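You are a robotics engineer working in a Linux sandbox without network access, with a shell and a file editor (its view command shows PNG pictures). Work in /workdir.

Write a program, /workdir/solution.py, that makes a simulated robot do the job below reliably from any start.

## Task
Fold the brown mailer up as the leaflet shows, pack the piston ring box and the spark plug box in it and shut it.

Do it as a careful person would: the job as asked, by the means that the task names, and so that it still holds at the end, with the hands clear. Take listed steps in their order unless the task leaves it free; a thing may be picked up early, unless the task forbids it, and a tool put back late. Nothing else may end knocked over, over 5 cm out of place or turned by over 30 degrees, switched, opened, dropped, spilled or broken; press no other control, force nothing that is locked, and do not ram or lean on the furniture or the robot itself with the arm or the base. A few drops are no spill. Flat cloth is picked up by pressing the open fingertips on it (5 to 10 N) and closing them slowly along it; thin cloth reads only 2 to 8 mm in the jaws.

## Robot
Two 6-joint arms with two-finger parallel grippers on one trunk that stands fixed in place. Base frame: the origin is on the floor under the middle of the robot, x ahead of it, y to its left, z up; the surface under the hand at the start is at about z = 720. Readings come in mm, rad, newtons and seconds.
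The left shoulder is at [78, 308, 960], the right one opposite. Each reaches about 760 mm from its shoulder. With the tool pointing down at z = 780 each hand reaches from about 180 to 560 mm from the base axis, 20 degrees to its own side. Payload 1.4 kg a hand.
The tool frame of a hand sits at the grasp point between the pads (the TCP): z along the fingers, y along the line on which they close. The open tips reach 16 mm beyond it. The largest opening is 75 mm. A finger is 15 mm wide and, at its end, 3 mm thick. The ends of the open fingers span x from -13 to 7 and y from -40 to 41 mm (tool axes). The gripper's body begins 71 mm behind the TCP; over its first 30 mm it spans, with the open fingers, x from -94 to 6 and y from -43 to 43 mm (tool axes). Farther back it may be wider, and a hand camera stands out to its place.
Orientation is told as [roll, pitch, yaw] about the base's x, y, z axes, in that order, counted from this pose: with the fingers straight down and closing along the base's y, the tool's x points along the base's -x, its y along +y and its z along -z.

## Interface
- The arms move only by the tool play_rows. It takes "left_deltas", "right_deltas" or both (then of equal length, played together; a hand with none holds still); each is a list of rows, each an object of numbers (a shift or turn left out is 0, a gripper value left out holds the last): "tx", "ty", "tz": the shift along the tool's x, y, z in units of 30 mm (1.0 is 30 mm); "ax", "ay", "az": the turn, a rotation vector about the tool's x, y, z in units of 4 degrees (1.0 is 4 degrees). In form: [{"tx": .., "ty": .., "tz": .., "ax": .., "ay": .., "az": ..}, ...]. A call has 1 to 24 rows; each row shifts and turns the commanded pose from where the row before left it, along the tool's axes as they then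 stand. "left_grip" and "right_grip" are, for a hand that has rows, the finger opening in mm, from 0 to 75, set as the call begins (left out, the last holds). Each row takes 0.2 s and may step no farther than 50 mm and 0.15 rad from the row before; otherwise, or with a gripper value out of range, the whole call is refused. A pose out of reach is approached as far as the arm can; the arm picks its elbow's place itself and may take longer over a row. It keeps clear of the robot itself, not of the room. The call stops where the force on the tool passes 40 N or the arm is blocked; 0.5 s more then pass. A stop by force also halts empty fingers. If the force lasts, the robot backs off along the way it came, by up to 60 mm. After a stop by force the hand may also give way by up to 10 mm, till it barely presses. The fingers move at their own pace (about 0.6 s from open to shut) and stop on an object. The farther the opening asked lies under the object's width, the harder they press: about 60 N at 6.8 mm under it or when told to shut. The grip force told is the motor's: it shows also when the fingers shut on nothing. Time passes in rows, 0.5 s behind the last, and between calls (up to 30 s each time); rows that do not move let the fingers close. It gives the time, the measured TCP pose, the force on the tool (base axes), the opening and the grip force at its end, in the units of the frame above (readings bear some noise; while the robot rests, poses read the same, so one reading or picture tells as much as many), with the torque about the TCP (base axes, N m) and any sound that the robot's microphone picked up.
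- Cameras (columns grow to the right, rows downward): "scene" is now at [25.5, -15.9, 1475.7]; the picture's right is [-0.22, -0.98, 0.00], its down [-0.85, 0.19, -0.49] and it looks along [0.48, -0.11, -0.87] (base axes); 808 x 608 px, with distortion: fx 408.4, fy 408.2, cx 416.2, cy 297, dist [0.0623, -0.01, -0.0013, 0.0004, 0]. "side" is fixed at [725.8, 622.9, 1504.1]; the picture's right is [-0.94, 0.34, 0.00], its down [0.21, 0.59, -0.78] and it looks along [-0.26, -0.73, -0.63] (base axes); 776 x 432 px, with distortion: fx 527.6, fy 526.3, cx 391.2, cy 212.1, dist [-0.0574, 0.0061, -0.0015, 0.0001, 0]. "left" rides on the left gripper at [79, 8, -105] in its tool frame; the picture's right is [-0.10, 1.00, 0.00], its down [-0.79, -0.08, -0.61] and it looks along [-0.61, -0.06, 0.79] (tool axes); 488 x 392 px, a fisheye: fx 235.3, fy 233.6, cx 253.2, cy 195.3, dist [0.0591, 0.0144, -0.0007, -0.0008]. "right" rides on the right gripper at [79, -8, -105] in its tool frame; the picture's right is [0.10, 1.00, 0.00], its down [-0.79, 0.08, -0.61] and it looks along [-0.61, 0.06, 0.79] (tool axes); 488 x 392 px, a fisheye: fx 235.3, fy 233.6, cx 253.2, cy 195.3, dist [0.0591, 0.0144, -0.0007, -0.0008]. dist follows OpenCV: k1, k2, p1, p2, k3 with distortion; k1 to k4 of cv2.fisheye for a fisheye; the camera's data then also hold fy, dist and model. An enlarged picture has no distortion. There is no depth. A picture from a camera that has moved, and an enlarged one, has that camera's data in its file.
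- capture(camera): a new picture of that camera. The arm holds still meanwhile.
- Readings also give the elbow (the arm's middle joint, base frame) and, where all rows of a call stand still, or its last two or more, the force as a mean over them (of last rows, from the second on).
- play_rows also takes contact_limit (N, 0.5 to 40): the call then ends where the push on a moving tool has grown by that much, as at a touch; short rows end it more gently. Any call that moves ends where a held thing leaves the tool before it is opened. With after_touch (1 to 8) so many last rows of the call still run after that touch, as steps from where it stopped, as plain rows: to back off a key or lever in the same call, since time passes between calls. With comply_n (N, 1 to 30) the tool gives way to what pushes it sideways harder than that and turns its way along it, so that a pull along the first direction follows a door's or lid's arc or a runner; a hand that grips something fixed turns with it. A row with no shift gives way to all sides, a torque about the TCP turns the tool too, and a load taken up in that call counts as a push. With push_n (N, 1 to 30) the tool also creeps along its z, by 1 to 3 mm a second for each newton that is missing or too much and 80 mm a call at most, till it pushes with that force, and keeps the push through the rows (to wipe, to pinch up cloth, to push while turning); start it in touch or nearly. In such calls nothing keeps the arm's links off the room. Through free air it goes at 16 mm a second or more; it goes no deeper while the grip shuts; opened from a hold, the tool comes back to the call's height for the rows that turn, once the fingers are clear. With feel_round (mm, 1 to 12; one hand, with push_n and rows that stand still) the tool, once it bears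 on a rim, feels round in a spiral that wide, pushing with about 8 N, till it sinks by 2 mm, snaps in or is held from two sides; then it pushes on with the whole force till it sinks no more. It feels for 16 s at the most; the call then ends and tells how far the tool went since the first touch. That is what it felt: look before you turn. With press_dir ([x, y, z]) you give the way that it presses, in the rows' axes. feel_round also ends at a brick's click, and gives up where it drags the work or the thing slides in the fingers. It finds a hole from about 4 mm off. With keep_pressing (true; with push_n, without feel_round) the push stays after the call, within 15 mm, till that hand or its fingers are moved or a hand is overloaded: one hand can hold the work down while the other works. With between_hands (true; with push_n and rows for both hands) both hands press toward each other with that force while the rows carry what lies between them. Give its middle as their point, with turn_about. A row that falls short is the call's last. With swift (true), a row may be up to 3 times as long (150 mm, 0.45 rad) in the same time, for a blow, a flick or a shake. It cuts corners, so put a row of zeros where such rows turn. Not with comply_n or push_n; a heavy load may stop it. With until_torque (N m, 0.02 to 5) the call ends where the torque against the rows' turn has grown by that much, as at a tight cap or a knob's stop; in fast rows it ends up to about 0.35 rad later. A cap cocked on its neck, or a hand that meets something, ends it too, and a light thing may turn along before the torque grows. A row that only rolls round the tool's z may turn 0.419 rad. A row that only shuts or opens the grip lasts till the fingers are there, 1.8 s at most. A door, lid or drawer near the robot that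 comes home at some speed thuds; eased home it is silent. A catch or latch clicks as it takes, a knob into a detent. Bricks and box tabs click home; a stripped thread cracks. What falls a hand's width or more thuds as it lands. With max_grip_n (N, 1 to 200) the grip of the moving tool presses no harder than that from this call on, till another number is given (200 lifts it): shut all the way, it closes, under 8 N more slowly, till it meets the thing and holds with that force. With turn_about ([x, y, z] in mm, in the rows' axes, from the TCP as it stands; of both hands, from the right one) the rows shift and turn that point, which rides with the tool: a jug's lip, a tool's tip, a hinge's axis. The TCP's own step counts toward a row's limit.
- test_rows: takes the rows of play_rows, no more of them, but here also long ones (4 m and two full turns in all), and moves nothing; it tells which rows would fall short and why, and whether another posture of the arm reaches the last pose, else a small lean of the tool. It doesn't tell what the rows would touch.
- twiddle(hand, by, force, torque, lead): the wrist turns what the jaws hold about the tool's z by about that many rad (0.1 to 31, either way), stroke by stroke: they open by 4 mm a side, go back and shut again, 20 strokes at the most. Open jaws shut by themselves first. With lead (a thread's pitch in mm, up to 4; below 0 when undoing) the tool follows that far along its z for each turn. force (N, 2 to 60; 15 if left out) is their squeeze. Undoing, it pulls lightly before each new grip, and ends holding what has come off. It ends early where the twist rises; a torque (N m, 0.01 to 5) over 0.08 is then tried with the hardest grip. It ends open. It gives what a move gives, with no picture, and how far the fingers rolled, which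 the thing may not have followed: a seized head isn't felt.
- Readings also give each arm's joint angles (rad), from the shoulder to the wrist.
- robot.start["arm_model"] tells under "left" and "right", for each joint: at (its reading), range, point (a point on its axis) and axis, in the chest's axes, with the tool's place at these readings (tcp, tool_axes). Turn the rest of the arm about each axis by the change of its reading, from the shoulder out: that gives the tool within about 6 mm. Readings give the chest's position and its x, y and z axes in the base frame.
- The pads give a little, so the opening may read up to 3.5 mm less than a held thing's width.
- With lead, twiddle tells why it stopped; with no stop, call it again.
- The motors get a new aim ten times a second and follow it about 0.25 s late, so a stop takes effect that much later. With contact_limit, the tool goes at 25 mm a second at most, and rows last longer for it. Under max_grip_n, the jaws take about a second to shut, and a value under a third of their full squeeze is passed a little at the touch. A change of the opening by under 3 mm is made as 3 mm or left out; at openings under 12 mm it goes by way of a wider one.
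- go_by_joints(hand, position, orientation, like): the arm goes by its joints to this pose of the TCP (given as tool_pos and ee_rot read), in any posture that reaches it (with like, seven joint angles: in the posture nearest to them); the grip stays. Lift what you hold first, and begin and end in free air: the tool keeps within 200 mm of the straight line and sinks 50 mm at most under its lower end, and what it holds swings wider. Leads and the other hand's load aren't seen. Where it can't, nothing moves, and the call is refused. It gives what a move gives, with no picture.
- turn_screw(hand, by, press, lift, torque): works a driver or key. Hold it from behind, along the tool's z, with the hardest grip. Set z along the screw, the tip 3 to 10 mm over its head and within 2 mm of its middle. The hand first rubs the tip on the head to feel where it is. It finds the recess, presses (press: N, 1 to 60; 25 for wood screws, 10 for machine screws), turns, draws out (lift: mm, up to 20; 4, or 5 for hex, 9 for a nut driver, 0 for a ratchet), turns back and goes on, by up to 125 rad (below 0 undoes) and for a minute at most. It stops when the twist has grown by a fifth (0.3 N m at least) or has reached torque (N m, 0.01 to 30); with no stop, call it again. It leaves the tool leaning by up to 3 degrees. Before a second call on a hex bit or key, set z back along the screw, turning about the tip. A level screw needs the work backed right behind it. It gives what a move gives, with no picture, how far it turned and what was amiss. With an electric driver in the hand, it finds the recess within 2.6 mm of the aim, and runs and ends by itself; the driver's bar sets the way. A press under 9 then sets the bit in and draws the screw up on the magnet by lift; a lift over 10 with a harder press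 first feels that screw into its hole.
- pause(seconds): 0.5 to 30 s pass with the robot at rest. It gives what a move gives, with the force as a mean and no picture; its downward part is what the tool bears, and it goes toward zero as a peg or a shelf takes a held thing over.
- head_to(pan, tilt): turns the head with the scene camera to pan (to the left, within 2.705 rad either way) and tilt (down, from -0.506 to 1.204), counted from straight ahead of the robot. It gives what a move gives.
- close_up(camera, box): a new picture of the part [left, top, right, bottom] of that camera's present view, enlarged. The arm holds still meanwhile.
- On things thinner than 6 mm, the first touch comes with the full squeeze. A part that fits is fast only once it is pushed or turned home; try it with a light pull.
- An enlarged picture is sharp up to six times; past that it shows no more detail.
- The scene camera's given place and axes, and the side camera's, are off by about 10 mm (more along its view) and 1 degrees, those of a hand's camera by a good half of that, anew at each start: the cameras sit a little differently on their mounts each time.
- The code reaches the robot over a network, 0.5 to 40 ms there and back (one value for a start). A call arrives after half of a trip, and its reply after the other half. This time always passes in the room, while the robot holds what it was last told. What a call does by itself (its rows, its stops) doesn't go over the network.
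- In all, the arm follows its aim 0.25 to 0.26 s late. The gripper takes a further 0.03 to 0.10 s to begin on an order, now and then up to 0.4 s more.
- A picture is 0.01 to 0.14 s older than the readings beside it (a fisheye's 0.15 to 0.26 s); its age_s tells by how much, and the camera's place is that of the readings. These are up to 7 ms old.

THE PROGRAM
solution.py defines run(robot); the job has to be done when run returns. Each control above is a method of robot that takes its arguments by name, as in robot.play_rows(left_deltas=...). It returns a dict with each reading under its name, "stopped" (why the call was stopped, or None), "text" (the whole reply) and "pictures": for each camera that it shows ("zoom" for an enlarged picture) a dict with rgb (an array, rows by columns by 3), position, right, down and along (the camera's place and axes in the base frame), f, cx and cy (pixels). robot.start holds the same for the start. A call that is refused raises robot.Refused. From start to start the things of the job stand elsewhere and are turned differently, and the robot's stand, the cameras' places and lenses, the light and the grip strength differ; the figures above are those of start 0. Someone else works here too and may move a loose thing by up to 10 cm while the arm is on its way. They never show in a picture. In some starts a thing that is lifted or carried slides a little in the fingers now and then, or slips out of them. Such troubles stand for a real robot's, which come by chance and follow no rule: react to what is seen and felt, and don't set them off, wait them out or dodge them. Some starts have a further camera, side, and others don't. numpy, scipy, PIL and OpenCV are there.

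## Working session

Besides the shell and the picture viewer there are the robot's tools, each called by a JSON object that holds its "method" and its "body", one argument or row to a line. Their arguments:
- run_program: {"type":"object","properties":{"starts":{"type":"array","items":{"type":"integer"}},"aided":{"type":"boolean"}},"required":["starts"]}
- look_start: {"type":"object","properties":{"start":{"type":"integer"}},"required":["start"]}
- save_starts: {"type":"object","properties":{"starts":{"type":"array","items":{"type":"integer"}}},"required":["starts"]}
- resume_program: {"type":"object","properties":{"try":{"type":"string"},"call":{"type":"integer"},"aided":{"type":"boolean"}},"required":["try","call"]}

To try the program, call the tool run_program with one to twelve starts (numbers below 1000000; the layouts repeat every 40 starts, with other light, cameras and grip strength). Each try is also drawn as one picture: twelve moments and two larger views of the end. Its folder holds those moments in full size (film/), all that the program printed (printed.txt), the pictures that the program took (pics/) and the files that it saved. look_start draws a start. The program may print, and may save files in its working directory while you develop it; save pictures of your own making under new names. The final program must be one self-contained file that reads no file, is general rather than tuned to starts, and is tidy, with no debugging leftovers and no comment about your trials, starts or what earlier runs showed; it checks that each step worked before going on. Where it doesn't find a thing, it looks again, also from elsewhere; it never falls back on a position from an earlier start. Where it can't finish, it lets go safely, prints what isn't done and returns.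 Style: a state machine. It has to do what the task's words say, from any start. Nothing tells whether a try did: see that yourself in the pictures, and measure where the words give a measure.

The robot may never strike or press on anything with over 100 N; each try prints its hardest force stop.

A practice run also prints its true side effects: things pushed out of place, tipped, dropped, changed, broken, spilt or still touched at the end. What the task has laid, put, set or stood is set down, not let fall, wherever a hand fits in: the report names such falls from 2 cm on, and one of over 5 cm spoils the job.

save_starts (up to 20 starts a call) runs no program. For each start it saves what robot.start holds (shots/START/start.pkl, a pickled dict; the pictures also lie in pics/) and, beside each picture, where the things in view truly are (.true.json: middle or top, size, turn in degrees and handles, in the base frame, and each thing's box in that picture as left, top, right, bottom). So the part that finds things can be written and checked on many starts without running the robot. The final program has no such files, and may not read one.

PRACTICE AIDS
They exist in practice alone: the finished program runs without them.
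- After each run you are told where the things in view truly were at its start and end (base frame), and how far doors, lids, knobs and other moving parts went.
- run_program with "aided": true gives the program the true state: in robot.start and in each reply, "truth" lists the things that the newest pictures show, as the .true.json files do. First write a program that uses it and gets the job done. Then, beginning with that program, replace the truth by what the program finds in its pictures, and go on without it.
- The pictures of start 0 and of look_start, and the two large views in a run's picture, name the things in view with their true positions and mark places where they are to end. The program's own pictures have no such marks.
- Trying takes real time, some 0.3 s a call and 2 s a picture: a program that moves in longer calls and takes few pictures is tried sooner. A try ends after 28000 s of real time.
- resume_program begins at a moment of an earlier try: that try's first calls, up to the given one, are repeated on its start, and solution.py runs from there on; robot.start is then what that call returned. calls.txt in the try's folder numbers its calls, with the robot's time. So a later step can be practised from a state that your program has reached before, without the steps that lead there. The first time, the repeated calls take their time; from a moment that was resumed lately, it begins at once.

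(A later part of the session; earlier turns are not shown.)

```bash
cd /workdir; sed -n 1,330p src/p5_job.py
```

```text
# ------------------------------------------------------------------ the job

WORK_YAW = -90
TO_FRONT, TO_BACK = 270, 90
DRAG_POINTS = [(0, 0), (0, 158), (0, 232)] + [(side * x, y) for side in (LEFT, RIGHT) for x, y in
                                              ((180, 0), (115, 0), (102, -77), (102, 77), (97, 163))]


SETTING_TIME = 12
PACKING_TILT = 38
FLAP_END, FORK_GAP, ROLL_GAP = 207.8, 40, 52


@dataclass
class Stroke:
    """How the left hand pushes a panel round; the right hand does it mirrored.

    A row gives the hinge's angle, the moment it takes (N mm), the point of the blank that is touched,
    and the hand's lean there.
    """
    rows: tuple
    face: int = 1

    def spot(self, side, hinge, angles, effort=0.0, off=0.0):
        keys, *columns = np.transpose(self.rows)
        moment, x, y, toward, tilt, camera = (np.interp(angles[hinge], keys, column) for column in columns)
        point = vec(-side * x, y, 0)
        lever = np.linalg.norm(np.cross(point - PANELS[hinge].pivot, PANELS[hinge].axis))
        axes = lean(toward, tilt, camera) if side == LEFT else lean(180 - toward, tilt, 180 - camera)
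        return against(angles, point[:2], axes, effort * moment / lever, off, self.face)


BACK_WALL = Stroke(((20, 120, -52, 222, 35, 55, 305), (60, 120, -52, 222, 25, 62, 295), (100, 150, -52, 222, 17, 64, 287),
                    (122, 150, -52, 170, 10, 52, 280), (131, 150, -45, 100, 0, 32, 272), (140, 330, -45, 98, 0, 22, 270)))
LID_BACK = Stroke(((62, 0, -20, 232, 65, 50, 245),), face=-1)
FRONT_WALL = Stroke(((40, 160, 20, -78, 52, 31, 199), (85, 160, 20, -94, 34, 43, 217), (120, 160, 20, -94, 31, 39, 234),
                     (152, 160, 20, -94, 48, 33, 238)))
FRONT_EAR = Stroke(((0, 36, -118, -78, 0, 32, 290), (75, 36, -118, -78, 25, 27, 270), (152, 36, -118, -78, 20, 20, 270)))
BACK_EAR = Stroke(((0, 36, -118, 78, 22, 50, 255), (75, 36, -118, 78, 38, 42, 280), (152, 36, -118, 78, 82, 35, 260)))
TUCK_FLAP = Stroke(((0, 100, -45, 243, 20, 60, 290), (45, 100, -45, 243, 20, 50, 270), (90, 100, -45, 243, 30, 40, 250),
                    (140, 100, -45, 243, 50, 40, 240)))
LID_WING = Stroke(((0, 60, -116, 163, 0, 51, 221), (50, 60, -116, 163, 21, 49, 227), (100, 60, -116, 163, 44, 55, 171),
                   (153, 60, -116, 163, 84, 62, 143)))


def across_side(side, inward, backward):
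    """Fingers that close across a side wall, their tips tilted toward the middle and toward the lid."""
    return about(X, backward) @ lean(outward(-side), inward, TO_FRONT)


def side_angles(side, outer, top, inner):
    return {sided(side, "outer wall"): outer, sided(side, "wall top"): top, sided(side, "inner wall"): inner}


def outward(side):
    """The bearing of one side in the mailer's frame."""
    return 0 if side == RIGHT else 180


def shovel_spot(side, angle):
    """The shut fingers under a side flap, whose end lies on them."""
    tilt, backward, force = (np.interp(angle, (20, 45, 70, 92), values) for values in
                             ((43, 40, 30, 14), (21, 20, 20, 24), (0.3, 1, 1.2, 1.2)))
    axes = across_side(side, tilt, backward)
    place, panel = on_panel(sided(side, "inner wall"), side_angles(side, angle, 0, 0), side * FLAP_END, -24)
    return Spot(place, axes, force * panel[:, 2], pad(axes, 14, -side * X) - 22 * Z)


def roll_spot(side, top):
    """The inner finger of the open hand behind the inner wall, to push it over the ears."""
    axes = across_side(side, np.interp(top, (0, 45, 90), (14, 8, 0)), 24)
    spot = against(side_angles(side, 91, top, 0), (side * 189, -18), axes, np.interp(top, (0, 25), (1.2, 2.8)))
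    return replace(spot, tip=pad(axes, ROLL_GAP, -side * X))


def hold_spot(side):
    """The hand astride the front wall, which it keeps a little short of upright to let the inner wall pass."""
    return Spot(vec(side * 48, -51.8, 31), about(X, 2.5) @ lean(outward(-side), 25, outward(side)))


def astride_spot(side, x, z, down=0.0):
    return Spot(vec(side * x, np.interp(z, (10, 34), (-13, -18)), z), across_side(side, 0, 24), -down * Z)


def lid_hold_spot(side):
    """The hand astride a flat wing, its tips on the lid and the rest of it clear of the tuck flap."""
    return Spot(vec(side * 63, 51.5, 104), lean(outward(-side), 63, outward(side)))


def pad(axes, gap, toward):
    """The end of the pad of that finger which lies toward a direction."""
    return TIP + Y * np.sign(axes[:, 1] @ toward) * gap / 2


def between(first, last, share):
    return Mailer(first.centre + (last.centre - first.centre) * share,
                  first.yaw + wrapped(last.yaw - first.yaw) * share)


class Job(Watcher):
    def __init__(self, robot):
        super().__init__(robot)
        self.parcels = [Parcel("piston ring box", vec(66, 55, 16), True, -19),
                        Parcel("spark plug box", vec(85, 24, 20), False, 34)]
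        self.state = "find"
        self.pinning = None

    def run(self):
        setbacks = 0
        while self.state != "done":
            try:
                self.state, setbacks = self.step(), 0
            except Setback as reason:
                setbacks += 1
                print(f"setback at {self.state}: {reason}")
                if setbacks > self.patience:
                    return
                self.recover()

    patience = 3

    def recover(self):
        """Lets go, takes both hands out of the work and looks at everything anew."""
        for arm in sorted(self.arms.values(), key=lambda arm: SIDES[arm.name] == -(self.pinning or 0)):
            arm.start_over()
            if arm.goal.point[2] < BENCH + 140:
                self.set_grip(arm, min(75, arm.gap + 20))
                self.move(arm, [arm.goal.shifted(-40 * arm.goal.axes[:, 2])])
        self.pinning = None
        for parcel in self.parcels:
            parcel.held = False
        for arm in self.arms.values():
            self.rest(arm)
        self.look_at_parcels()

    def step(self):
        return getattr(self, self.state)()

    # -------------------------------------------------------------- making room

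    def find(self):
        self.survey()
        normal, offset = self.edge
        places = [vec(x, y, BENCH) for x in range(400, 470, 5) for y in range(-120, 45, 5)]
        places = [place for place in places if (Mailer(place, WORK_YAW).to_base(FLOOR_CORNERS) @ normal).min() > offset + 12]
        self.target = Mailer(min(places, key=lambda place: np.hypot(2.5 * (place[0] - 400), place[1] - 20)), WORK_YAW)
        for arm in self.arms.values():
            self.calibrate(arm)
        return "park"

    def room_at(self, arm, spot, gap):
        """How comfortable a spot is for an arm: below 0 it is out of reach or too near the trunk."""
        margin = arm.margin(spot)
        if margin < 0.08:
            return margin - 0.08
        balls = arm_balls(arm.name, arm.joints_for(spot), gap)
        return min(margin - 0.08, (gap_to_trunk(balls) - 20) / 100, (self.gap_to_back(balls) - 10) / 100, 0.25)

    def grasp_spot(self, parcel, camera, tilt):
        """The hand across a box, its tips tilted away from the camera's side."""
        point = vec(*parcel.centre[:2], BENCH + 4 + 6 * np.sin(np.radians(tilt))) - heading(camera) * tilt / 6
        return Spot(point, lean(camera + 180, tilt, camera))

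    def grasps(self, parcel, tilts):
        """The ways to take a box, as (arm, camera bearing, tilt), the best first."""
        found = []
        for arm, quarter, tilt in product(self.arms.values(), range(4), tilts):
            if parcel.size[1 - quarter % 2] > 70:
                continue
            spot = self.grasp_spot(parcel, parcel.yaw + 90 * quarter, tilt)
            room = min(self.room_at(arm, where, 75) for where in (spot, spot.shifted(45 * Z)))
            if room > 0:
                found.append((room - abs(tilt - 20) / 200 - quarter % 2 * 0.3, arm, parcel.yaw + 90 * quarter, tilt))
        return [way[1:] for way in sorted(found, key=lambda way: -way[0])]

    def out_of_the_way(self, parcel, centre):
        x, y, _ = self.target.from_base(centre)
        radius = np.linalg.norm(parcel.size[:2]) / 2
        if y < 185 + radius and abs(x) < 310 + radius:
            return False
        ball = vec(*centre[:2], BENCH, radius)[None]
        return all(min(between(self.mailer, self.target, share).gaps_to(ball).values()) > 18
                   for share in np.linspace(0, 1, 5))

    def parking_spot(self, parcel, arm, tilt):
        """The hand's spot at the nearest free place on the bench that is out of the way."""
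        normal, offset = self.edge
        base, others = arm_base(arm.name), [other for other in self.parcels if other is not parcel]
        places = [vec(x, y, BENCH) for x in range(400, 720, 15) for y in range(-150, 420, 15)]
        for centre in sorted(places, key=lambda place: np.linalg.norm(place - arm_base("left"))):
            if not 45 < normal @ centre - offset < 350 or any(
                    np.linalg.norm((centre - other.centre)[:2]) < 105 for other in others):
                continue
            spot = self.grasp_spot(replace(parcel, centre=centre), bearing(base - centre), tilt)
            if self.out_of_the_way(parcel, centre) and self.room_at(arm, spot, 75) > 0:
                return spot
        return None

    def take_parcel(self, parcel, arm, camera, tilt):
        spot = self.grasp_spot(parcel, camera, tilt)
        self.travel(arm, spot.shifted(45 * Z), grip=75)
        view = self.sight(arm)
        found, score = fit_parcel(view, view.camera(self.belief.state), parcel, 16)
        print("parcel from hand", score, found.centre - parcel.centre, found.yaw - parcel.yaw)
        if score > GOOD_PARCEL:
            camera += wrapped(found.yaw - parcel.yaw, 90)
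            parcel.centre, parcel.yaw = found.centre, found.yaw
            spot = self.grasp_spot(parcel, camera, tilt)
        self.move(arm, [spot.shifted(20 * Z)])
        self.settle(arm, 2)
        self.move(arm, [spot])
        self.settle(arm, 2)
        self.set_grip(arm, 0, squeeze=14)
        self.tell(arm, "gripped")
        parcel.held = True

    def park(self):
        for parcel in self.parcels:
            if self.out_of_the_way(parcel, parcel.centre) and self.grasps(parcel, [30]):
                continue
            for arm, camera, tilt in self.grasps(parcel, [10, 20, 30, 40, 48]):
                place = self.parking_spot(parcel, arm, tilt)
                if place is not None:
                    break
            print(parcel.name, arm.name, camera, tilt, place.point)
            self.take_parcel(parcel, arm, camera, tilt)
            self.move(arm, [arm.goal.shifted(32 * Z), place.shifted(32 * Z), place.shifted(5 * Z)], pace=25)
            self.move(arm, [replace(place, force=-2 * Z)], pace=4)
            self.tell(arm, "down")
            self.set_grip(arm, 75)
            parcel.held, parcel.centre = False, vec(*place.tcp[:2], parcel.centre[2])
            self.move(arm, [place.shifted(45 * Z)])
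            self.rest(arm)
            self.look_at_parcel(parcel)
            print(parcel.centre, parcel.yaw)
        return "drag"

    def drag_spots(self, arm, point, swing, poses):
        """One fingertip on a point of the blank, for each of the blank's poses; the hand leans, to be soft."""
        spots = []
        for pose in poses:
            place = pose.to_base(vec(*point, CARD))
            away = bearing(place - arm_base(arm.name))
            spots.append(standing(place, lean(away + swing, 42, away + 180)))
        return spots

    def drag_holds(self, poses):
        """For both arms the spots from which they can slide the blank through the poses."""
        choices = []
        for arm in self.arms.values():
            holds = []
            for point, swing in product(DRAG_POINTS, (-90, -45, 0, 45, 90)):
                spots = self.drag_spots(arm, point, swing, poses)
                holds.append((min(self.room_at(arm, spot, 0) for spot in spots), point, swing, spots))
            holds = sorted(holds, key=lambda hold: -hold[0])[:20]
            choices.append([(*hold[:3], [arm_balls(arm.name, arm.joints_for(spot), 0) for spot in hold[3]]) for hold in holds])

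        def merit(pair):
            left, right = pair
            apart = min(gap_between(*balls) for balls in zip(left[3], right[3]))
            spread = np.linalg.norm(np.subtract(left[1], right[1]))
            return min(left[0], right[0], (apart - 40) / 100, (spread - 150) / 500) + spread / 5000

        return [hold[1:3] for hold in max(product(*choices), key=merit)]

    def slide(self, paths):
        """Both fingertips press on the blank and carry it along their paths."""
        commands = {}
        for arm, spots in paths.items():
            pulls = [unit(new.point - old.point) * min(3.3, 1.1 * row + 1) for row, (old, new) in enumerate(zip(spots, spots[1:]))]
            commands[arm] = [arm.step_to(replace(spot, force=pull - 6 * Z)) for spot, pull in zip(spots, pulls + pulls[-1:])]
        self.play_together(commands)

    def drag(self):
        for _ in range(4):
            way = self.target.centre - self.mailer.centre
            if np.linalg.norm(way) < 15 and abs(wrapped(self.target.yaw - self.mailer.yaw)) < 3:
                break
            poses = [between(self.mailer, self.target, share) for share in np.linspace(0, 1, 21)]
            holds = zip(self.arms.values(), self.drag_holds(poses[::5]))
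            paths = {arm: self.drag_spots(arm, *hold, poses) for arm, hold in holds}
            for arm, spots in paths.items():
                self.travel(arm, spots[0].shifted(45 * Z), grip=0)
                self.sight(arm)
            for arm, spots in paths.items():
                self.touch_down(arm, spots[0], 6)
            self.slide(paths)
            for arm in paths:
                self.tell(arm, "dragged")
            ends = {arm: arm.spot(arm.goal.tip).point * (1, 1, 0) + spots[-1].point * Z for arm, spots in paths.items()}
            self.play_together({arm: arm.follow([replace(arm.goal, point=end + up * Z, force=-down * Z)
                                                 for up, down in ((0, 4), (8, 0), (40, 0))], 15) for arm, end in ends.items()})
            for arm in paths:
                self.rest(arm)
            self.search_mailer()
            self.look()
        return "back_wall"

    # -------------------------------------------------------------- strokes

    def pin(self, side, spot, gap, force=16):
        """Holds the mailer down with one hand."""
        arm = self.arms[side]
        self.unpin()
        self.make_way(self.other(arm))
        self.travel(arm, self.mailer.placed(spot.shifted(-25 * spot.axes[:, 2])), grip=gap)
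        self.sight(arm)
        self.touch_down(arm, self.mailer.placed(spot), force)
        self.tell(arm, "pin")
        self.pinning = side

    def make_way(self, arm):
        side = SIDES[arm.name]
        self.travel(arm, self.mailer.placed(Spot(vec(-side * 215, -20, 150), lean(0, 0, 270 - side * 20))))

    def unpin(self):
        if self.pinning:
            arm, self.pinning = self.arms[self.pinning], None
            if arm.goal.point[2] < BENCH + 15:
                self.move(arm, [arm.goal.shifted(0 * Z), arm.goal.shifted(15 * Z)])
            else:
                self.move(arm, [arm.goal.shifted(0 * Z)])
                self.set_grip(arm, 28)
                self.move(arm, [arm.goal.shifted(48 * Z)])

    def catch_edge(self, arm, spot, out, push):
        """Lands the outer finger beside an edge of the flat card and presses its pad on that edge."""
        landing = spot.shifted(4.5 * out)
        self.travel(arm, self.mailer.placed(landing.shifted(30 * Z)), grip=FORK_GAP)
        self.sight(arm)
```

```bash
cd /workdir; sed -n 330,640p src/p5_job.py
```

```text
        self.sight(arm)
        self.work(arm, [landing.shifted(7 * Z)])
        self.settle(arm)
        self.work(arm, [replace(landing, force=-4 * Z)], pace=2.5)
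        self.work(arm, [replace(spot, force=-down * Z - push * out) for down in (4, 3, 2, 1)], pace=2)

    def lift_ear(self, arm, ear, point):
        """Friction carries the ear's edge up with the pad that presses on it."""
        axes, push, path = lean(0, 10, TO_FRONT), 3.6, []
        tip = pad(axes, FORK_GAP, -X)
        self.catch_edge(arm, Spot(vec(*point, 0), axes, tip=tip), -X, push)
        for angle in steps(0, 42, 6):
            place, panel = on_panel(ear, {**self.mailer.angles, ear: angle}, *point)
            path.append(Spot(place - Z, axes, panel @ (0.8 * min(1, angle / 15) * Z + push * X), tip))
        self.work(arm, path, pace=5)
        self.work(arm, [path[-1].shifted(0 * Z), path[-1].shifted(-18 * X)])
        self.expect({ear: 17})
        self.look()

    def push(self, side, hinge, stroke, aim, goal, effort):
        """Pushes a panel on to `aim`, from where its hinge springs back to about `goal`."""
        def spot(angle, effort=0.0, off=0.0):
            return stroke.spot(side, hinge, {**self.mailer.angles, hinge: angle}, effort, off)

        arm, now = self.arms[side], self.mailer.angles[hinge]
        first = spot(now, off=10)
        self.travel(arm, self.mailer.placed(first.shifted(-35 * first.axes[:, 2])), grip=0)
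        self.sight(arm)
        self.work(arm, [first])
        self.settle(arm, 2.5)
        self.work(arm, [spot(angle, effort * min(1, (angle - now) / 40)) for angle in steps(now, aim, 6)], pace=14)
        self.tell(arm, "pushed")
        self.peek("pushed")
        if aim > goal + 20:
            self.call("pause", seconds=SETTING_TIME)
        last = spot(goal, off=10)
        self.work(arm, [spot(angle, 0.4 * effort * (angle == aim)) for angle in steps(aim, goal, 8)]
                  + [last, last.shifted(-35 * last.axes[:, 2])], pace=16)
        self.expect({hinge: (2 * goal + now) / 3}, 8 + abs(goal - now) / 4)
        self.look()

    def crease(self, side, hinge, stroke, enough):
        """Folds a panel far over, so that it stays about square."""
        for effort in (1, 1.3):
            if self.mailer.angles[hinge] < enough:
                self.push(side, hinge, stroke, stroke.rows[-1][0], 88, effort)

    # -------------------------------------------------------------- folding

    def ear_hold(self, wall, side, wall_angle, ear_angle, swivel, depth=26.0):
        """The hand astride an ear, its fingers turned by `swivel` toward the wall's foot."""
        end = 1 if wall == "back wall" else -1
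        ear = sided(side, wall.replace("wall", "ear"))
        place, axes = on_panel(ear, {wall: wall_angle, ear: ear_angle}, side * (EAR_HINGE + depth), end * 79)
        swivelled = axes @ about(Z, end * side * swivel)
        return Spot(place, np.c_[-swivelled[:, 1], side * swivelled[:, 2], -side * swivelled[:, 0]])

    def raise_wall(self, wall):
        """The left ear, lifted a little, is the handle by which a flat wall is bent up."""
        def hold(angle, depth=26.0):
            return self.ear_hold(wall, LEFT, angle, 33, np.interp(angle, [10, 45, 88], [0, 21, 38]), depth)

        arm, end = self.arms[LEFT], 1 if wall == "back wall" else -1
        ear = sided(LEFT, wall.replace("wall", "ear"))
        self.pin(RIGHT, standing(vec(0, 5 * end, CARD), lean(150, 28, 0)), 0, 20)
        if self.mailer.angles[ear] < 10:
            self.lift_ear(arm, ear, (-128.4, end * 75))
        gap, axes = 30, self.ear_hold(wall, LEFT, 0, 30, 0).axes
        under = [Spot(vec(x, end * 79, z), axes, tip=pad(axes, gap, -Z)) for x, z in ((-150, 22), (-136, 4.5), (-112, 4.5))]
        self.travel(arm, self.mailer.placed(under[0]), grip=gap)
        self.sight(arm)
        self.work(arm, under[1:2])
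        self.settle(arm)
        self.work(arm, under[2:] + [hold(0)], pace=6)
        self.set_grip(arm, 2)
        self.work(arm, [hold(angle) for angle in steps(0, 90, 6)], pace=8)
        self.call("pause", seconds=5)
        self.work(arm, [hold(angle) for angle in steps(90, 46, 8)], pace=8)
        self.set_grip(arm, 20)
        self.work(arm, [hold(46).shifted(-45 * hold(46).axes[:, 2])])
        self.expect({wall: 36, ear: 20})
        self.look()

    def pin_flap(self, side):
        if self.pinning != side or self.arms[side].gap < 60:
            self.pin(side, standing(vec(side * 190, 0, CARD), lean(outward(-side), 28, outward(side))), 66, 18)

    def back_wall(self):
        if self.mailer.angles["back wall"] < 30:
            self.raise_wall("back wall")
            return "back_wall"
        self.pin_flap(RIGHT)
        self.expect({sided(side, "back ear"): -5 for side in (LEFT, RIGHT)})
        self.crease(LEFT, "back wall", BACK_WALL, 85.5)
        self.push(LEFT, "back wall", LID_BACK, 62, 70, 0)
        return "front_wall"

    def front_wall(self):
        if self.mailer.angles["front wall"] < 30:
            self.raise_wall("front wall")
            return "front_wall"
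        self.pin_flap(RIGHT)
        self.crease(LEFT, "front wall", FRONT_WALL, 77)
        return "left_ears"

    def ears(self, side):
        self.pin_flap(-side)
        self.crease(side, sided(side, "front ear"), FRONT_EAR, 78)
        self.crease(side, sided(side, "back ear"), BACK_EAR, 78)

    def left_ears(self):
        self.ears(LEFT)
        return "right_ears"

    def right_ears(self):
        self.ears(RIGHT)
        return "right_side"

    def square_up(self, side):
        """Short of upright, the back wall's ears stand too high for the side walls to close over them."""
        for aim in (90, 92, 94):
            if self.mailer.angles["back wall"] < 87:
                self.push(side, "back wall", BACK_WALL, aim, 88, 0)

    def hold(self, side):
        """One hand takes the mailer by its front wall and presses it on the bench."""
        arm, spot = self.arms[side], hold_spot(side)
        self.unpin()
        self.make_way(self.other(arm))
        self.travel(arm, self.mailer.placed(spot.shifted(55 * Z - 4 * Y)), grip=36)
        self.sight(arm)
        self.work(arm, [spot])
        self.settle(arm)
        self.set_grip(arm, 0, squeeze=40)
        self.move(arm, [replace(arm.spot(), force=-12 * Z)])
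        self.tell(arm, "hold")
        self.pinning = side
        self.expect({"front wall": 88}, 4)
        self.look()

    def tip_up(self, level, angles):
        """The holding hand turns the mailer about the edge of its own side."""
        edge, axis = self.mailer.to_base(self.pinning * HALF_WIDTH * X), self.mailer.axes @ Y * self.pinning
        self.move(self.arms[self.pinning], [Spot(edge + about(axis, angle) @ (level.point - edge), about(axis, angle) @ level.axes)
                                            for angle in angles])

    def raise_side(self, side):
        arm, holder = self.arms[side], self.arms[-side]
        under = shovel_spot(side, 20).shifted(0 * Z)
        self.travel(arm, self.mailer.placed(under.shifted(34 * side * X + 20 * Z)), grip=0)
        self.sight(arm)
        self.work(arm, [under.shifted(34 * side * X)])
        level = holder.goal
        self.tip_up(level, (0, 3, 6, 9, 12))
        self.work(arm, [under])
        self.tip_up(level, (8, 4, 0))
        self.move(holder, [level])
        self.expect(side_angles(side, 13, 7, 6), 5)
        self.look()
        self.work(arm, [shovel_spot(side, angle) for angle in steps(20, 92, 6)], pace=12)
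        self.tell(arm, "raised")
        self.call("pause", seconds=SETTING_TIME)

    def roll_side(self, side):
        """The open hand rolls the inner wall over the ears and goes down astride of it."""
        arm = self.arms[side]
        self.work(arm, [roll_spot(side, angle) for angle in steps(0, 90, 8)], grip=ROLL_GAP)
        self.settle(arm, 2)
        self.work(arm, [astride_spot(side, 65, 52, 3), astride_spot(side, 63, 34, 3)], pace=6)
        self.tell(arm, "astride")
        self.set_grip(arm, 42)
        self.work(arm, [astride_spot(side, 70, 32)])
        self.set_grip(arm, 31)
        self.work(arm, [astride_spot(side, 73, 30), astride_spot(side, 76, 12)], pace=6)
        self.settle(arm, 2)
        self.peek("low")

    def seat_tab(self, side):
        """A squeeze slides the tab over the floor to its slot; a light grip then draws it down till it clicks."""
        arm, clicks = self.arms[side], self.clicks
        for grip, down in ((3, 10), (7, 16), (12, 20), (3, 14), (18, 22)):
            self.set_grip(arm, 0, squeeze=58)
            self.work(arm, [astride_spot(side, 81, 13)], pace=5)
            self.set_grip(arm, 0, squeeze=grip)
            self.work(arm, [astride_spot(side, 81, 11, down)], pace=4)
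            self.tell(arm, "pressed")
            self.work(arm, [astride_spot(side, 81, 10)])
            if self.clicks > clicks:
                break
            self.set_grip(arm, 24)
            self.work(arm, [astride_spot(side, 77, 13)])
            self.settle(arm, 2)
        else:
            raise Setback("the tab does not click")
        self.set_grip(arm, 28)
        self.work(arm, [astride_spot(side, 82, 34), astride_spot(side, 82, 80)])
        self.expect(side_angles(side, 90, 81, 98), 1)

    def fold_side(self, side):
        self.hold(-side)
        self.square_up(side)
        self.raise_side(side)
        self.roll_side(side)
        self.seat_tab(side)
        self.unpin()
        for arm in self.arms.values():
            self.make_way(arm)
        self.look()

    def right_side(self):
        self.fold_side(RIGHT)
        return "left_side"

    def left_side(self):
        self.fold_side(LEFT)
        return "pack"

    # -------------------------------------------------------------- packing

    def put_in(self, parcel, arm):
        """Carries a held box in over a side wall, sees how it sits in the fingers, and sets it down."""
        side, half = SIDES[arm.name], parcel.size[2] / 2
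        spot = self.grasp_spot(replace(parcel, centre=vec(parcel.berth, 2, 0)), TO_FRONT, PACKING_TILT).shifted((CARD - BENCH) * Z)
        above = spot.shifted(vec(0, -10, 76))
        self.move(arm, [arm.goal.shifted(90 * Z)], pace=20)
        self.travel(arm, self.mailer.placed(above.shifted(vec(-side * 215 - parcel.berth, 0, 15))))
        self.work(arm, [above], pace=25)
        self.settle(arm, 2.5)
        parcel.centre, parcel.yaw = self.mailer.to_base(vec(parcel.berth, -8, 76 + CARD + half)) - arm.miss(), self.mailer.yaw + 90
        before, view = arm.spot().point, self.sight(arm, parcel.balls())
        parcel.centre = parcel.centre + arm.spot().point - before
        view.balls = self.hiding(arm)
        found, score = fit_parcel(view, view.camera(self.belief.state), parcel, 16)
        slid = (found.centre - parcel.centre) @ self.mailer.axes[:, 1] * (score > GOOD_PARCEL)
        print("in hand", score, (found.centre - parcel.centre) @ self.mailer.axes, found.yaw - parcel.yaw)
        spot = spot.shifted(-slid * Y)
        self.work(arm, [spot.shifted(66 * Z)])
        self.settle(arm, 1.5)
        self.work(arm, [spot.shifted(6 * Z)], pace=8)
        self.tell(arm, "inside")
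        self.work(arm, [spot.shifted(vec(0, 2, 4))])
        self.settle(arm, 1.5)
        self.work(arm, [replace(spot.shifted(2 * Y), force=-2 * Z)], pace=3)
        self.tell(arm, "down")
        self.set_grip(arm, parcel.size[1] + 11)
        parcel.held, parcel.packed = False, True
        parcel.centre = self.mailer.to_base(vec(parcel.berth, 4, CARD + half))
        self.work(arm, [spot.shifted(vec(0, -1, 30)), above])
        self.sight(arm)
        self.peek("packed")

    def pack(self):
        for parcel in self.parcels:
            if not parcel.packed:
                for arm in self.arms.values():
                    self.rest(arm)
                self.look()
                self.look_at_parcels()
                arm, camera, tilt = self.grasps(parcel, [PACKING_TILT])[0]
                self.take_parcel(parcel, arm, camera, tilt)
                self.put_in(parcel, arm)
        self.make_way(arm)
        self.look()
        return "tuck_flap"

    # -------------------------------------------------------------- shutting

    def hold_lid(self, side):
        arm, spot = self.arms[side], lid_hold_spot(side)
        self.make_way(self.other(arm))
        self.travel(arm, self.mailer.placed(spot.shifted(-85 * spot.axes[:, 2])), grip=40)
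        self.sight(arm)
        self.work(arm, [spot])
        self.settle(arm, 2)
        self.set_grip(arm, 0, squeeze=40)
        self.move(arm, [replace(arm.spot(), force=-5 * Z)])
        self.tell(arm, "hold")
        self.pinning = side

    def tuck_flap(self):
        self.hold_lid(RIGHT)
        self.crease(LEFT, "tuck flap", TUCK_FLAP, 76)
        return "first_wing"

    def first_wing(self):
        self.crease(LEFT, "left lid wing", LID_WING, 86)
        return "second_wing"

    def second_wing(self):
        return "done"


def run(robot):
    Job(robot).run()
```

```bash
cd /workdir; cat dev/wrap.py dev/opt.py dev/exp.py dev/build.py dev/ed.py dev/addstate.py dev/see.py; ls runs | tail -8; ls runs/067_start5
```

```text
import sys,os,pickle,glob,time,types,json
sys.path.insert(0,'/workdir/dev')
import lab as OLD
np.set_printoptions(precision=1,suppress=True,linewidth=200)
LONG={v:k for k,v in OLD.SHORT.items()}
class Tap:
    "counts calls, keeps truth, saves pictures with their context"
    def __init__(s,robot,n=0): s.r=robot; s.start=robot.start; s.n=n; s.fresh={}; s.job=None; s.last=robot.start
    def __getattr__(s,name):
        def f(**kw):
            s.n+=1; r=getattr(s.r,name)(**kw)
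            for l in r['text'].split('\n'):
                if any(w in l for w in('sound','heard','out of reach','click','thud')): print(f'   [{s.n}] TEXT',l[:200])
            if r.get('stopped'): print(f'   [{s.n}] STOP',r['stopped'])
            if 'left_tool_pos' in r: s.last=r
            if name=='play_rows' and s.job:
              for a in [a for a in s.job.arms.values() if a.name+'_deltas' in kw]:
                a.read(r); A=s.job.mailer.axes if s.job.mailer else np.eye(3); o=s.job.mailer.centre if s.job.mailer else 0
                with open('log.txt','a') as fh: print(f"[{s.n}] {a.name[0]} n{len(kw[a.name+'_deltas'])} goal",(a.goal.point-o)@A,'ff',a.goal.force@A,'miss',a.miss()@A,'rot',np.degrees(turn_vector(a.goal.axes@a.spot().axes.T))@A,'F',np.array(r[a.name+'_ft_force'])@A,'g',a.gap,r[a.name+'_grip_force'],'| lead',np.degrees(a.lead),'lack',np.degrees(a.wanted-a.joints()),file=fh)
            if r.get('pictures') and name in('capture','close_up'):
                s.fresh={t['name']:t for t in r.get('truth',[])}
                for k,c in r['pictures'].items():
                    j=s.job; c=dict(c); c['rgb']=cv2.imencode('.png',c['rgb'])[1]
                    with open('data.pkl','ab') as fh: pickle.dump(dict(n=s.n,name=name,kw=kw,pic=c,truth=s.fresh,state=j.state,job=freeze(j)),fh)
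            return r
        return f
class P(pickle.Pickler):
    def persistent_id(s,o):
        if isinstance(o,Tap): return 'tap'
        if isinstance(o,type) and globals().get(o.__name__) is o and o.__module__==Tap.__module__: return 'C'+o.__name__
def freeze(o):
    import io,copyreg
    def enc(x,memo):
        if id(x) in memo: return memo[id(x)]
        if isinstance(x,Tap): return None
        if type(x).__module__==Tap.__module__:
            d=memo[id(x)]={'__class':type(x).__name__}; d.update({k:enc(v,memo) for k,v in vars(x).items()}); return d
        if type(x) is dict: return {k:(np.zeros(v.shape[:2]+(0,),np.uint8) if k=='rgb' else enc(v,memo)) for k,v in x.items()}
        if type(x) in(list,tuple): return type(x)(enc(v,memo) for v in x)
        return x
    return pickle.dumps(enc(o,{}))
def thaw(b):
    def dec(x,memo):
        if id(x) in memo: return memo[id(x)]
        if type(x) is dict and '__class' in x:
            o=memo[id(x)]=object.__new__(globals()[x['__class']]); o.__dict__.update({k:dec(v,memo) for k,v in x.items() if k!='__class'}); return o
        if type(x) is dict: return {k:dec(v,memo) for k,v in x.items()}
        if type(x) in(list,tuple): return type(x)(dec(v,memo) for v in x)
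        return x
    return dec(pickle.loads(b),{})
def angles_text(A): return ' '.join(f"{OLD.SHORT[k]}={v:.0f}" for k,v in A.items() if abs(v)>1.5)
def overlay(view,state,k=1.0):
    im=cv2.resize((255*(view.given.picture['rgb'][...,::-1]/255.)**.7).astype(np.uint8),None,fx=k,fy=k,interpolation=cv2.INTER_CUBIC)
    e=view.edges(state); a=view.agreement(e)
    for u,f,g,dk in zip(e.pixels,e.free,a,e.dark): cv2.circle(im,tuple(((u+.5)*k*8-4).astype(int)),10 if dk else 6,((0,255,0) if f else (255,255,0)) if g>.5 else ((0,0,255) if f else (255,0,255)),-1,cv2.LINE_AA,3)
    return im
def truth_text(s,compare=False):
    T=s.robot.fresh; m=T.get('brown mailer'); A={k:T['brown mailer '+k]['now'] for k in NAMES[1:] if 'brown mailer '+k in T}; B=s.mailer.angles
    t=f"box {m['centre'][0]:.0f},{m['centre'][1]:.0f},{m['centre'][2]-721:.0f} {m['yaw']:.0f} t{m['tilt']} | " if m else ''
    if not T: return f"est {s.mailer.centre[0]:.0f},{s.mailer.centre[1]:.0f} {s.mailer.yaw:.0f} | "+angles_text(B)
    for k in ('piston ring box','spark plug box'):
        if m and k in T and np.linalg.norm(np.subtract(T[k]['centre'],m['centre']))<160: t+=f"{k[:5]} {(np.subtract(T[k]['centre'],(*m['centre'][:2],720))@about(Z,m['yaw']))} {wrapped(T[k]['yaw']-m['yaw']-90,180):.0f} | "
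    if A.get('left inner wall',0)>90 and A.get('right inner wall',0)>90: A={k:v for k,v in A.items() if k.split()[-1] in('lid','wing','flap') or k in('front wall','back wall')}
    return t+' '.join(f"{OLD.SHORT[k]}={v:.0f}"+(f"[{B[k]:.0f}]" if compare and abs(B[k]-v)>(1.5 if k in('back wall','front wall') else 5) else '') for k,v in A.items() if abs(v)>2.5 or compare and abs(B[k]-v)>5)
def explain(s,view,needed=GOOD_SHARE,orig=Watcher.explain,fit=Belief.fit):
    got=[]; Belief.fit=lambda b,v:got.append(fit(b,v)) or got[0]; a=view.arm
    def tip(st): tcp,ax=links(a.name,view.joints+arm_error(st,a.name))[:2]; return mailer_of(st).from_base(tcp+ax@TIP)
    old=s.belief.state.copy()
    if a: old[SLACK[a.name]]=np.degrees(a.offset)-old[ZEROS[a.name]]
    ok=orig(s,view,needed); Belief.fit=fit; st,_,share=got[0]
    cv2.imwrite(f"v{s.robot.n:03d}_{s.state}_{a.name if a else 'scene'}.jpg",overlay(view,st,1.5 if a else 1))
    if a:
        t=f"[{s.robot.n}] sight {a.name[0]} {share:.2f} corr {tip(st)-tip(old)}"
        if not ok or abs(tip(st)-tip(old)).max()>7: print(t)
        else: print(t,file=open('log.txt','a'))
    else: print(f"[{s.robot.n}] LOOK {share:.2f}",truth_text(s,True) if s.mailer else '')
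    return ok
Watcher.explain=explain
def peek(s,tag='',side=False):
    if OPTS['mode']!='aid': return
    if side and not hasattr(s,'sidecam'): s.sidecam={k:v for k,v in s.call('capture',camera='side')['pictures']['side'].items() if k!='rgb'}
    if side:
        u=OLD.project(s.sidecam,s.mailer.to_base(vec(0,0,50)))[0]; h=60; im=s.call('close_up',camera='side',box=[int(u[0]-h*1.33),int(u[1]-h),int(u[0]+h*1.33),int(u[1]+h)])['pictures']['zoom']['rgb']
    else: im=s.head_view(s.mailer.to_base(vec(0,10,40)),150).given.picture['rgb']
    cv2.imwrite(f"v{s.robot.n:03d}_{tag}_peek.jpg",im[...,::-1]); print(f'[{s.robot.n}] peek {tag}',truth_text(s))
Job.peek=peek
def tell(s,arm,tag=''):
    m=s.mailer; print(f'   [{s.robot.n}] {tag} {arm.name[0]} goal',m.from_base(arm.goal.point),'miss',arm.miss()@m.axes,'F',np.array(s.robot.last[arm.name+'_ft_force'])@m.axes,'gap',arm.gap,s.robot.last.get(arm.name+'_grip_force'))
Job.tell=tell
exec(open('/workdir/dev/exp.py').read())
def patch(job):
    for p,b in zip(job.parcels,(-19,34)): p.berth=b
    job.clicks=getattr(job,'clicks',0)
    for a in job.arms.values():
        if not hasattr(a,'slack'): a.slack=BACKLASH*np.clip(a.lead/PLAY,-1,1)
def run(robot):
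    if OPTS['src']:
        src=glob.glob(f"/workdir/runs/{OPTS['src']}*")[0]; job=thaw(pickle.load(open(src+'/state.pkl','rb'))[OPTS['call']]); tap=job.robot=Tap(robot,OPTS['call']); patch(job)
        if OPTS['state']: job.state=OPTS['state']
        if 'target' in OPTS: x,y,a=eval(OPTS['target']); job.target=Mailer(vec(x,y,720),a)
    else:
        tap=Tap(robot); job=Job(tap)
    tap.job=job; hist={}; step=type(job).step
    def logged(s):
        hist[tap.n]=freeze(s); pickle.dump(hist,open('state.pkl','wb'))
        if s.state==OPTS.get('stop'): print(f'== [{tap.n}] stop before',s.state); raise SystemExit
        s.patience=3 if s.state in('park','drag') else int(OPTS.get('patience',0))
        print(f'== [{tap.n}]',s.state); return step(s)
    type(job).step=logged
    try: job.run()
    except SystemExit: pass
from chk import *
EDGES=[170,320,130,200]
def backgap(b,e):
    d=(b[:,0]-b[:,1]-e)/2**.5; h=b[:,2]-720
    return min((np.hypot(np.maximum(k-d,0),np.maximum(h-t,0))-b[:,3]).min() for k,t in BACK_OF_BENCH)
TIPS=[0,1,2,3,9,10,11,12]
def score(items,poses=(0,1,2,3),detail=False):
    "items: (angles, [(side,spot,gap,touch-names)...]); gives weighted least clearance"
    T=[]
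    for k,(A,hands) in enumerate(items):
        for i in poses:
            B=[balls_in(s,sp,g,POSES[i]) for s,sp,g,_ in hands]
            for (s,sp,g,touch),(b,c,mg,j) in zip(hands,B):
                w=f'#{k} {"L" if s<0 else "R"} p{i}'
                T+=[(mg*120,f'{w} reach{j} {mg:.2f}'),(gap_to_trunk(c),w+' trunk'),(1.5*backgap(b,EDGES[i]),w+' back')]
                if i==poses[0]:
                    T.append((2.5*((b[18:,2]-b[18:,3]).min()-720-3),w+' bench'))
                    M=replace(POSES[i],angles=A); g1=M.gaps_to(b); g2=M.gaps_to(np.delete(b,TIPS,0)); fr=panel_frames(A)
                    for n in g1:
                        if n in touch:
                            if touch[n]: T.append((3*(g2[n]+touch[n]),f'{w} {OLD.SHORT.get(n,n)}* {g2[n]:.0f}'))
                        elif fr[n][0][2,2]<.99: T.append((3*g1[n],f'{w} {OLD.SHORT[n]} {g1[n]:.0f}'))
            if len(B)==2: T.append((min(gap_between(B[0][0],B[1][0]),gap_between(B[0][1],B[1][1])),f'#{k} p{i} arms'))
    if detail:
        seen={}
        for v,t in sorted(T):
            key=tuple(t.split()[1::2]) if 'arms' not in t else 'arms'
            seen.setdefault(key,f'{v:.0f}:{t}')
        return list(seen.values())[:6]
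    v=np.array([t[0] for t in T]); v=np.minimum(v,45); return v.min()-3*np.log(np.exp(-(v-v.min())/3).sum())/2
def search(f,x0,step,lo=None,hi=None,n=250,poses=(0,1,2,3),pull=0.):
    rng=np.random.default_rng(1); x=x0=vec(*x0); step=vec(*step)
    g=lambda x:score(f(x),poses)-pull*abs((x-x0)/np.maximum(step,1e-6)).sum()
    best=g(x)
    for i in range(n):
        y=x+rng.normal(size=len(x))*step*rng.choice([.3,1,2])*(rng.random(len(x))<.5)
        if lo is not None: y=np.clip(y,lo,hi)
        r=g(y)
        if r>best: x,best=y,r
    print(x.round().astype(int).tolist(),score(f(x.round()),poses,True)); return x
def att(keys,x,a,side=LEFT):
    t,k,c=[np.interp(a,keys,x[i::3][:len(keys)]) for i in range(3)]
    return lean(t,k,c) if side==LEFT else lean(180-t,k,180-c)
def pinspot(x,force=16): return replace(standing(vec(x[0],x[1],CARD),lean(*x[2:5])),force=-force*Z)
POSES[1]=Mailer(vec(410,-110,720),-90); EDGES[:]=[152,330,120,200]
BOX=dict(B=89,F=89,lfe=89,lbe=89,rfe=89,rbe=89,lo=90,lt=81,li=98,ro=90,rt=81,ri=98)
def snap(self,arm,tag,point,half=45):
    time.sleep(.4); v=self.hand_view(arm); c=v.camera(self.belief.state); u=c.project(self.mailer.to_base(vec(*point)))
    u=np.clip(u,(half*1.25,half),(488-half*1.25,392-half))
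    r=self.call('close_up',camera=arm.name,box=[int(u[0]-half*1.25),int(u[1]-half),int(u[0]+half*1.25),int(u[1]+half)])
    cv2.imwrite(f"v{self.robot.n:03d}_{tag}_peek.jpg",r['pictures']['zoom']['rgb'][...,::-1]); print(f'[{self.robot.n}] snap',tag,truth_text(self))
Job.snap=snap
def slot(self,tag,side=1):
    im=self.head_view(self.mailer.to_base(vec(side*70,0,25)),55).given.picture['rgb']
    cv2.imwrite(f"v{self.robot.n:03d}_{tag}_peek.jpg",im[...,::-1]); print(f'[{self.robot.n}] peek {tag}',truth_text(self))
Job.slot=slot
def exp(self):
    side=RIGHT; arm=self.arms[side]; clicks=self.clicks
    self.set_grip(arm,0,squeeze=55); self.tell(arm,'55')
    self.work(arm,[astride_spot(side,81,13)],pace=5)
    self.set_grip(arm,0,squeeze=3); self.tell(arm,'3')
    self.peek('relaxed')
    for down in (4,8,12):
        self.work(arm,[astride_spot(side,81,11,down)],pace=4); self.tell(arm,'pressed'); self.peek('pressed')
    self.work(arm,[astride_spot(side,81,11)],pace=4)
    self.set_grip(arm,28); self.peek('open')
    return 'done'
Job.exp=exp
"""build.py [final | aid [TRY CALL [STATE]]] [-s STOPSTATE] : concatenates src into solution.py"""
import sys,glob,json
a=sys.argv[1:]; opts={}
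while len(a)>1 and a[-2].startswith('--'): opts[a[-2][2:]]=a[-1]; a=a[:-2]
code=''.join(open(f).read() for f in sorted(glob.glob('/workdir/src/p*.py')))
open('/workdir/dev/sol.py','w').write(code)
if a and a[0]!='final':
    opts.update(mode=a[0],src=a[1] if len(a)>1 else None,call=int(a[2]) if len(a)>2 else None,state=a[3] if len(a)>3 else None)
    code+=f"\nOPTS={opts!r}\n"+open('/workdir/dev/wrap.py').read()
if a: open('/workdir/solution.py','w').write(code)
def sub(f,a,b,n=1):
    s=open(f).read(); assert s.count(a)>=1,(f,a); open(f,'w').write(s.replace(a,b) if n==0 else s.replace(a,b,n))
def between(f,a,b,new):
    s=open(f).read(); i=s.index(a); j=s.index(b,i); open(f,'w').write(s[:i]+new+s[j:])
P1,P2,P3,P4,P5=['/workdir/src/'+n for n in('p1_arm.py','p2_mailer.py','p3_sight.py','p4_motion.py','p5_job.py')]
import sys; sys.path.insert(0,'/workdir/dev')
from ld import *
run,n=sys.argv[1],int(sys.argv[2]); D=rundir(run); H=pickle.load(open(D+'/state.pkl','rb'))
for d in data(run):
    if d['n']==n: H[n]=freeze(d['job']); pickle.dump(H,open(D+'/state.pkl','wb')); print('ok',d['state'])
import sys,glob,os; sys.path.insert(0,'/workdir/dev')
from mont import *
run=sorted(glob.glob('/workdir/runs/*'))[-1] if sys.argv[1]=='last' else glob.glob(f'/workdir/runs/{sys.argv[1]}*')[0]
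pat=sys.argv[2] if len(sys.argv)>2 else ''
F=[f for f in sorted(glob.glob(run+'/v*.jpg')) if any(p in os.path.basename(f) for p in pat.split(','))]
if len(sys.argv)>4: F=eval('F['+sys.argv[4]+']')
cols=int(sys.argv[3]) if len(sys.argv)>3 else 3
imgs=[cv2.imread(f) for f in F]
imgs=[cv2.resize(i,(640,int(640*i.shape[0]/i.shape[1])),interpolation=cv2.INTER_AREA) for i in imgs]
imgs=[(255*(i/255.)**0.7).astype(np.uint8) for i in imgs]
M=montage(imgs,cols,1,[os.path.basename(f)[1:-4] for f in F])
k=min(1,1600/M.shape[1],1300/M.shape[0])
cv2.imwrite('/workdir/view/a.png',cv2.resize(M,None,fx=k,fy=k,interpolation=cv2.INTER_AREA)); print(run,len(F))
060_start5
061_start5
062_start5
063_start5
064_start5
065_start5
066_start5
067_start5
calls.txt
data.pkl
film
film.png
log.txt
pics
printed.txt
solution.py
state.pkl
v339_pack_scene.jpg
v343_pack_left.jpg
v344_pack_left.jpg
v344_pack_scene.jpg
v353_pack_left.jpg
v361_pack_left.jpg
v362_packed_peek.jpg
v365_pack_scene.jpg
v368_pack_left.jpg
v369_pack_left.jpg
v369_pack_scene.jpg
v377_pack_left.jpg
v388_pack_left.jpg
v389_packed_peek.jpg
v391_pack_scene.jpg
v394_tuck_flap_right.jpg
v400_tuck_flap_left.jpg
v404_pushed_peek.jpg
v407_tuck_flap_scene.jpg
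v409_tuck_flap_left.jpg
v413_pushed_peek.jpg
v416_tuck_flap_scene.jpg
v418_first_wing_left.jpg
v423_pushed_peek.jpg
v426_first_wing_scene.jpg
```

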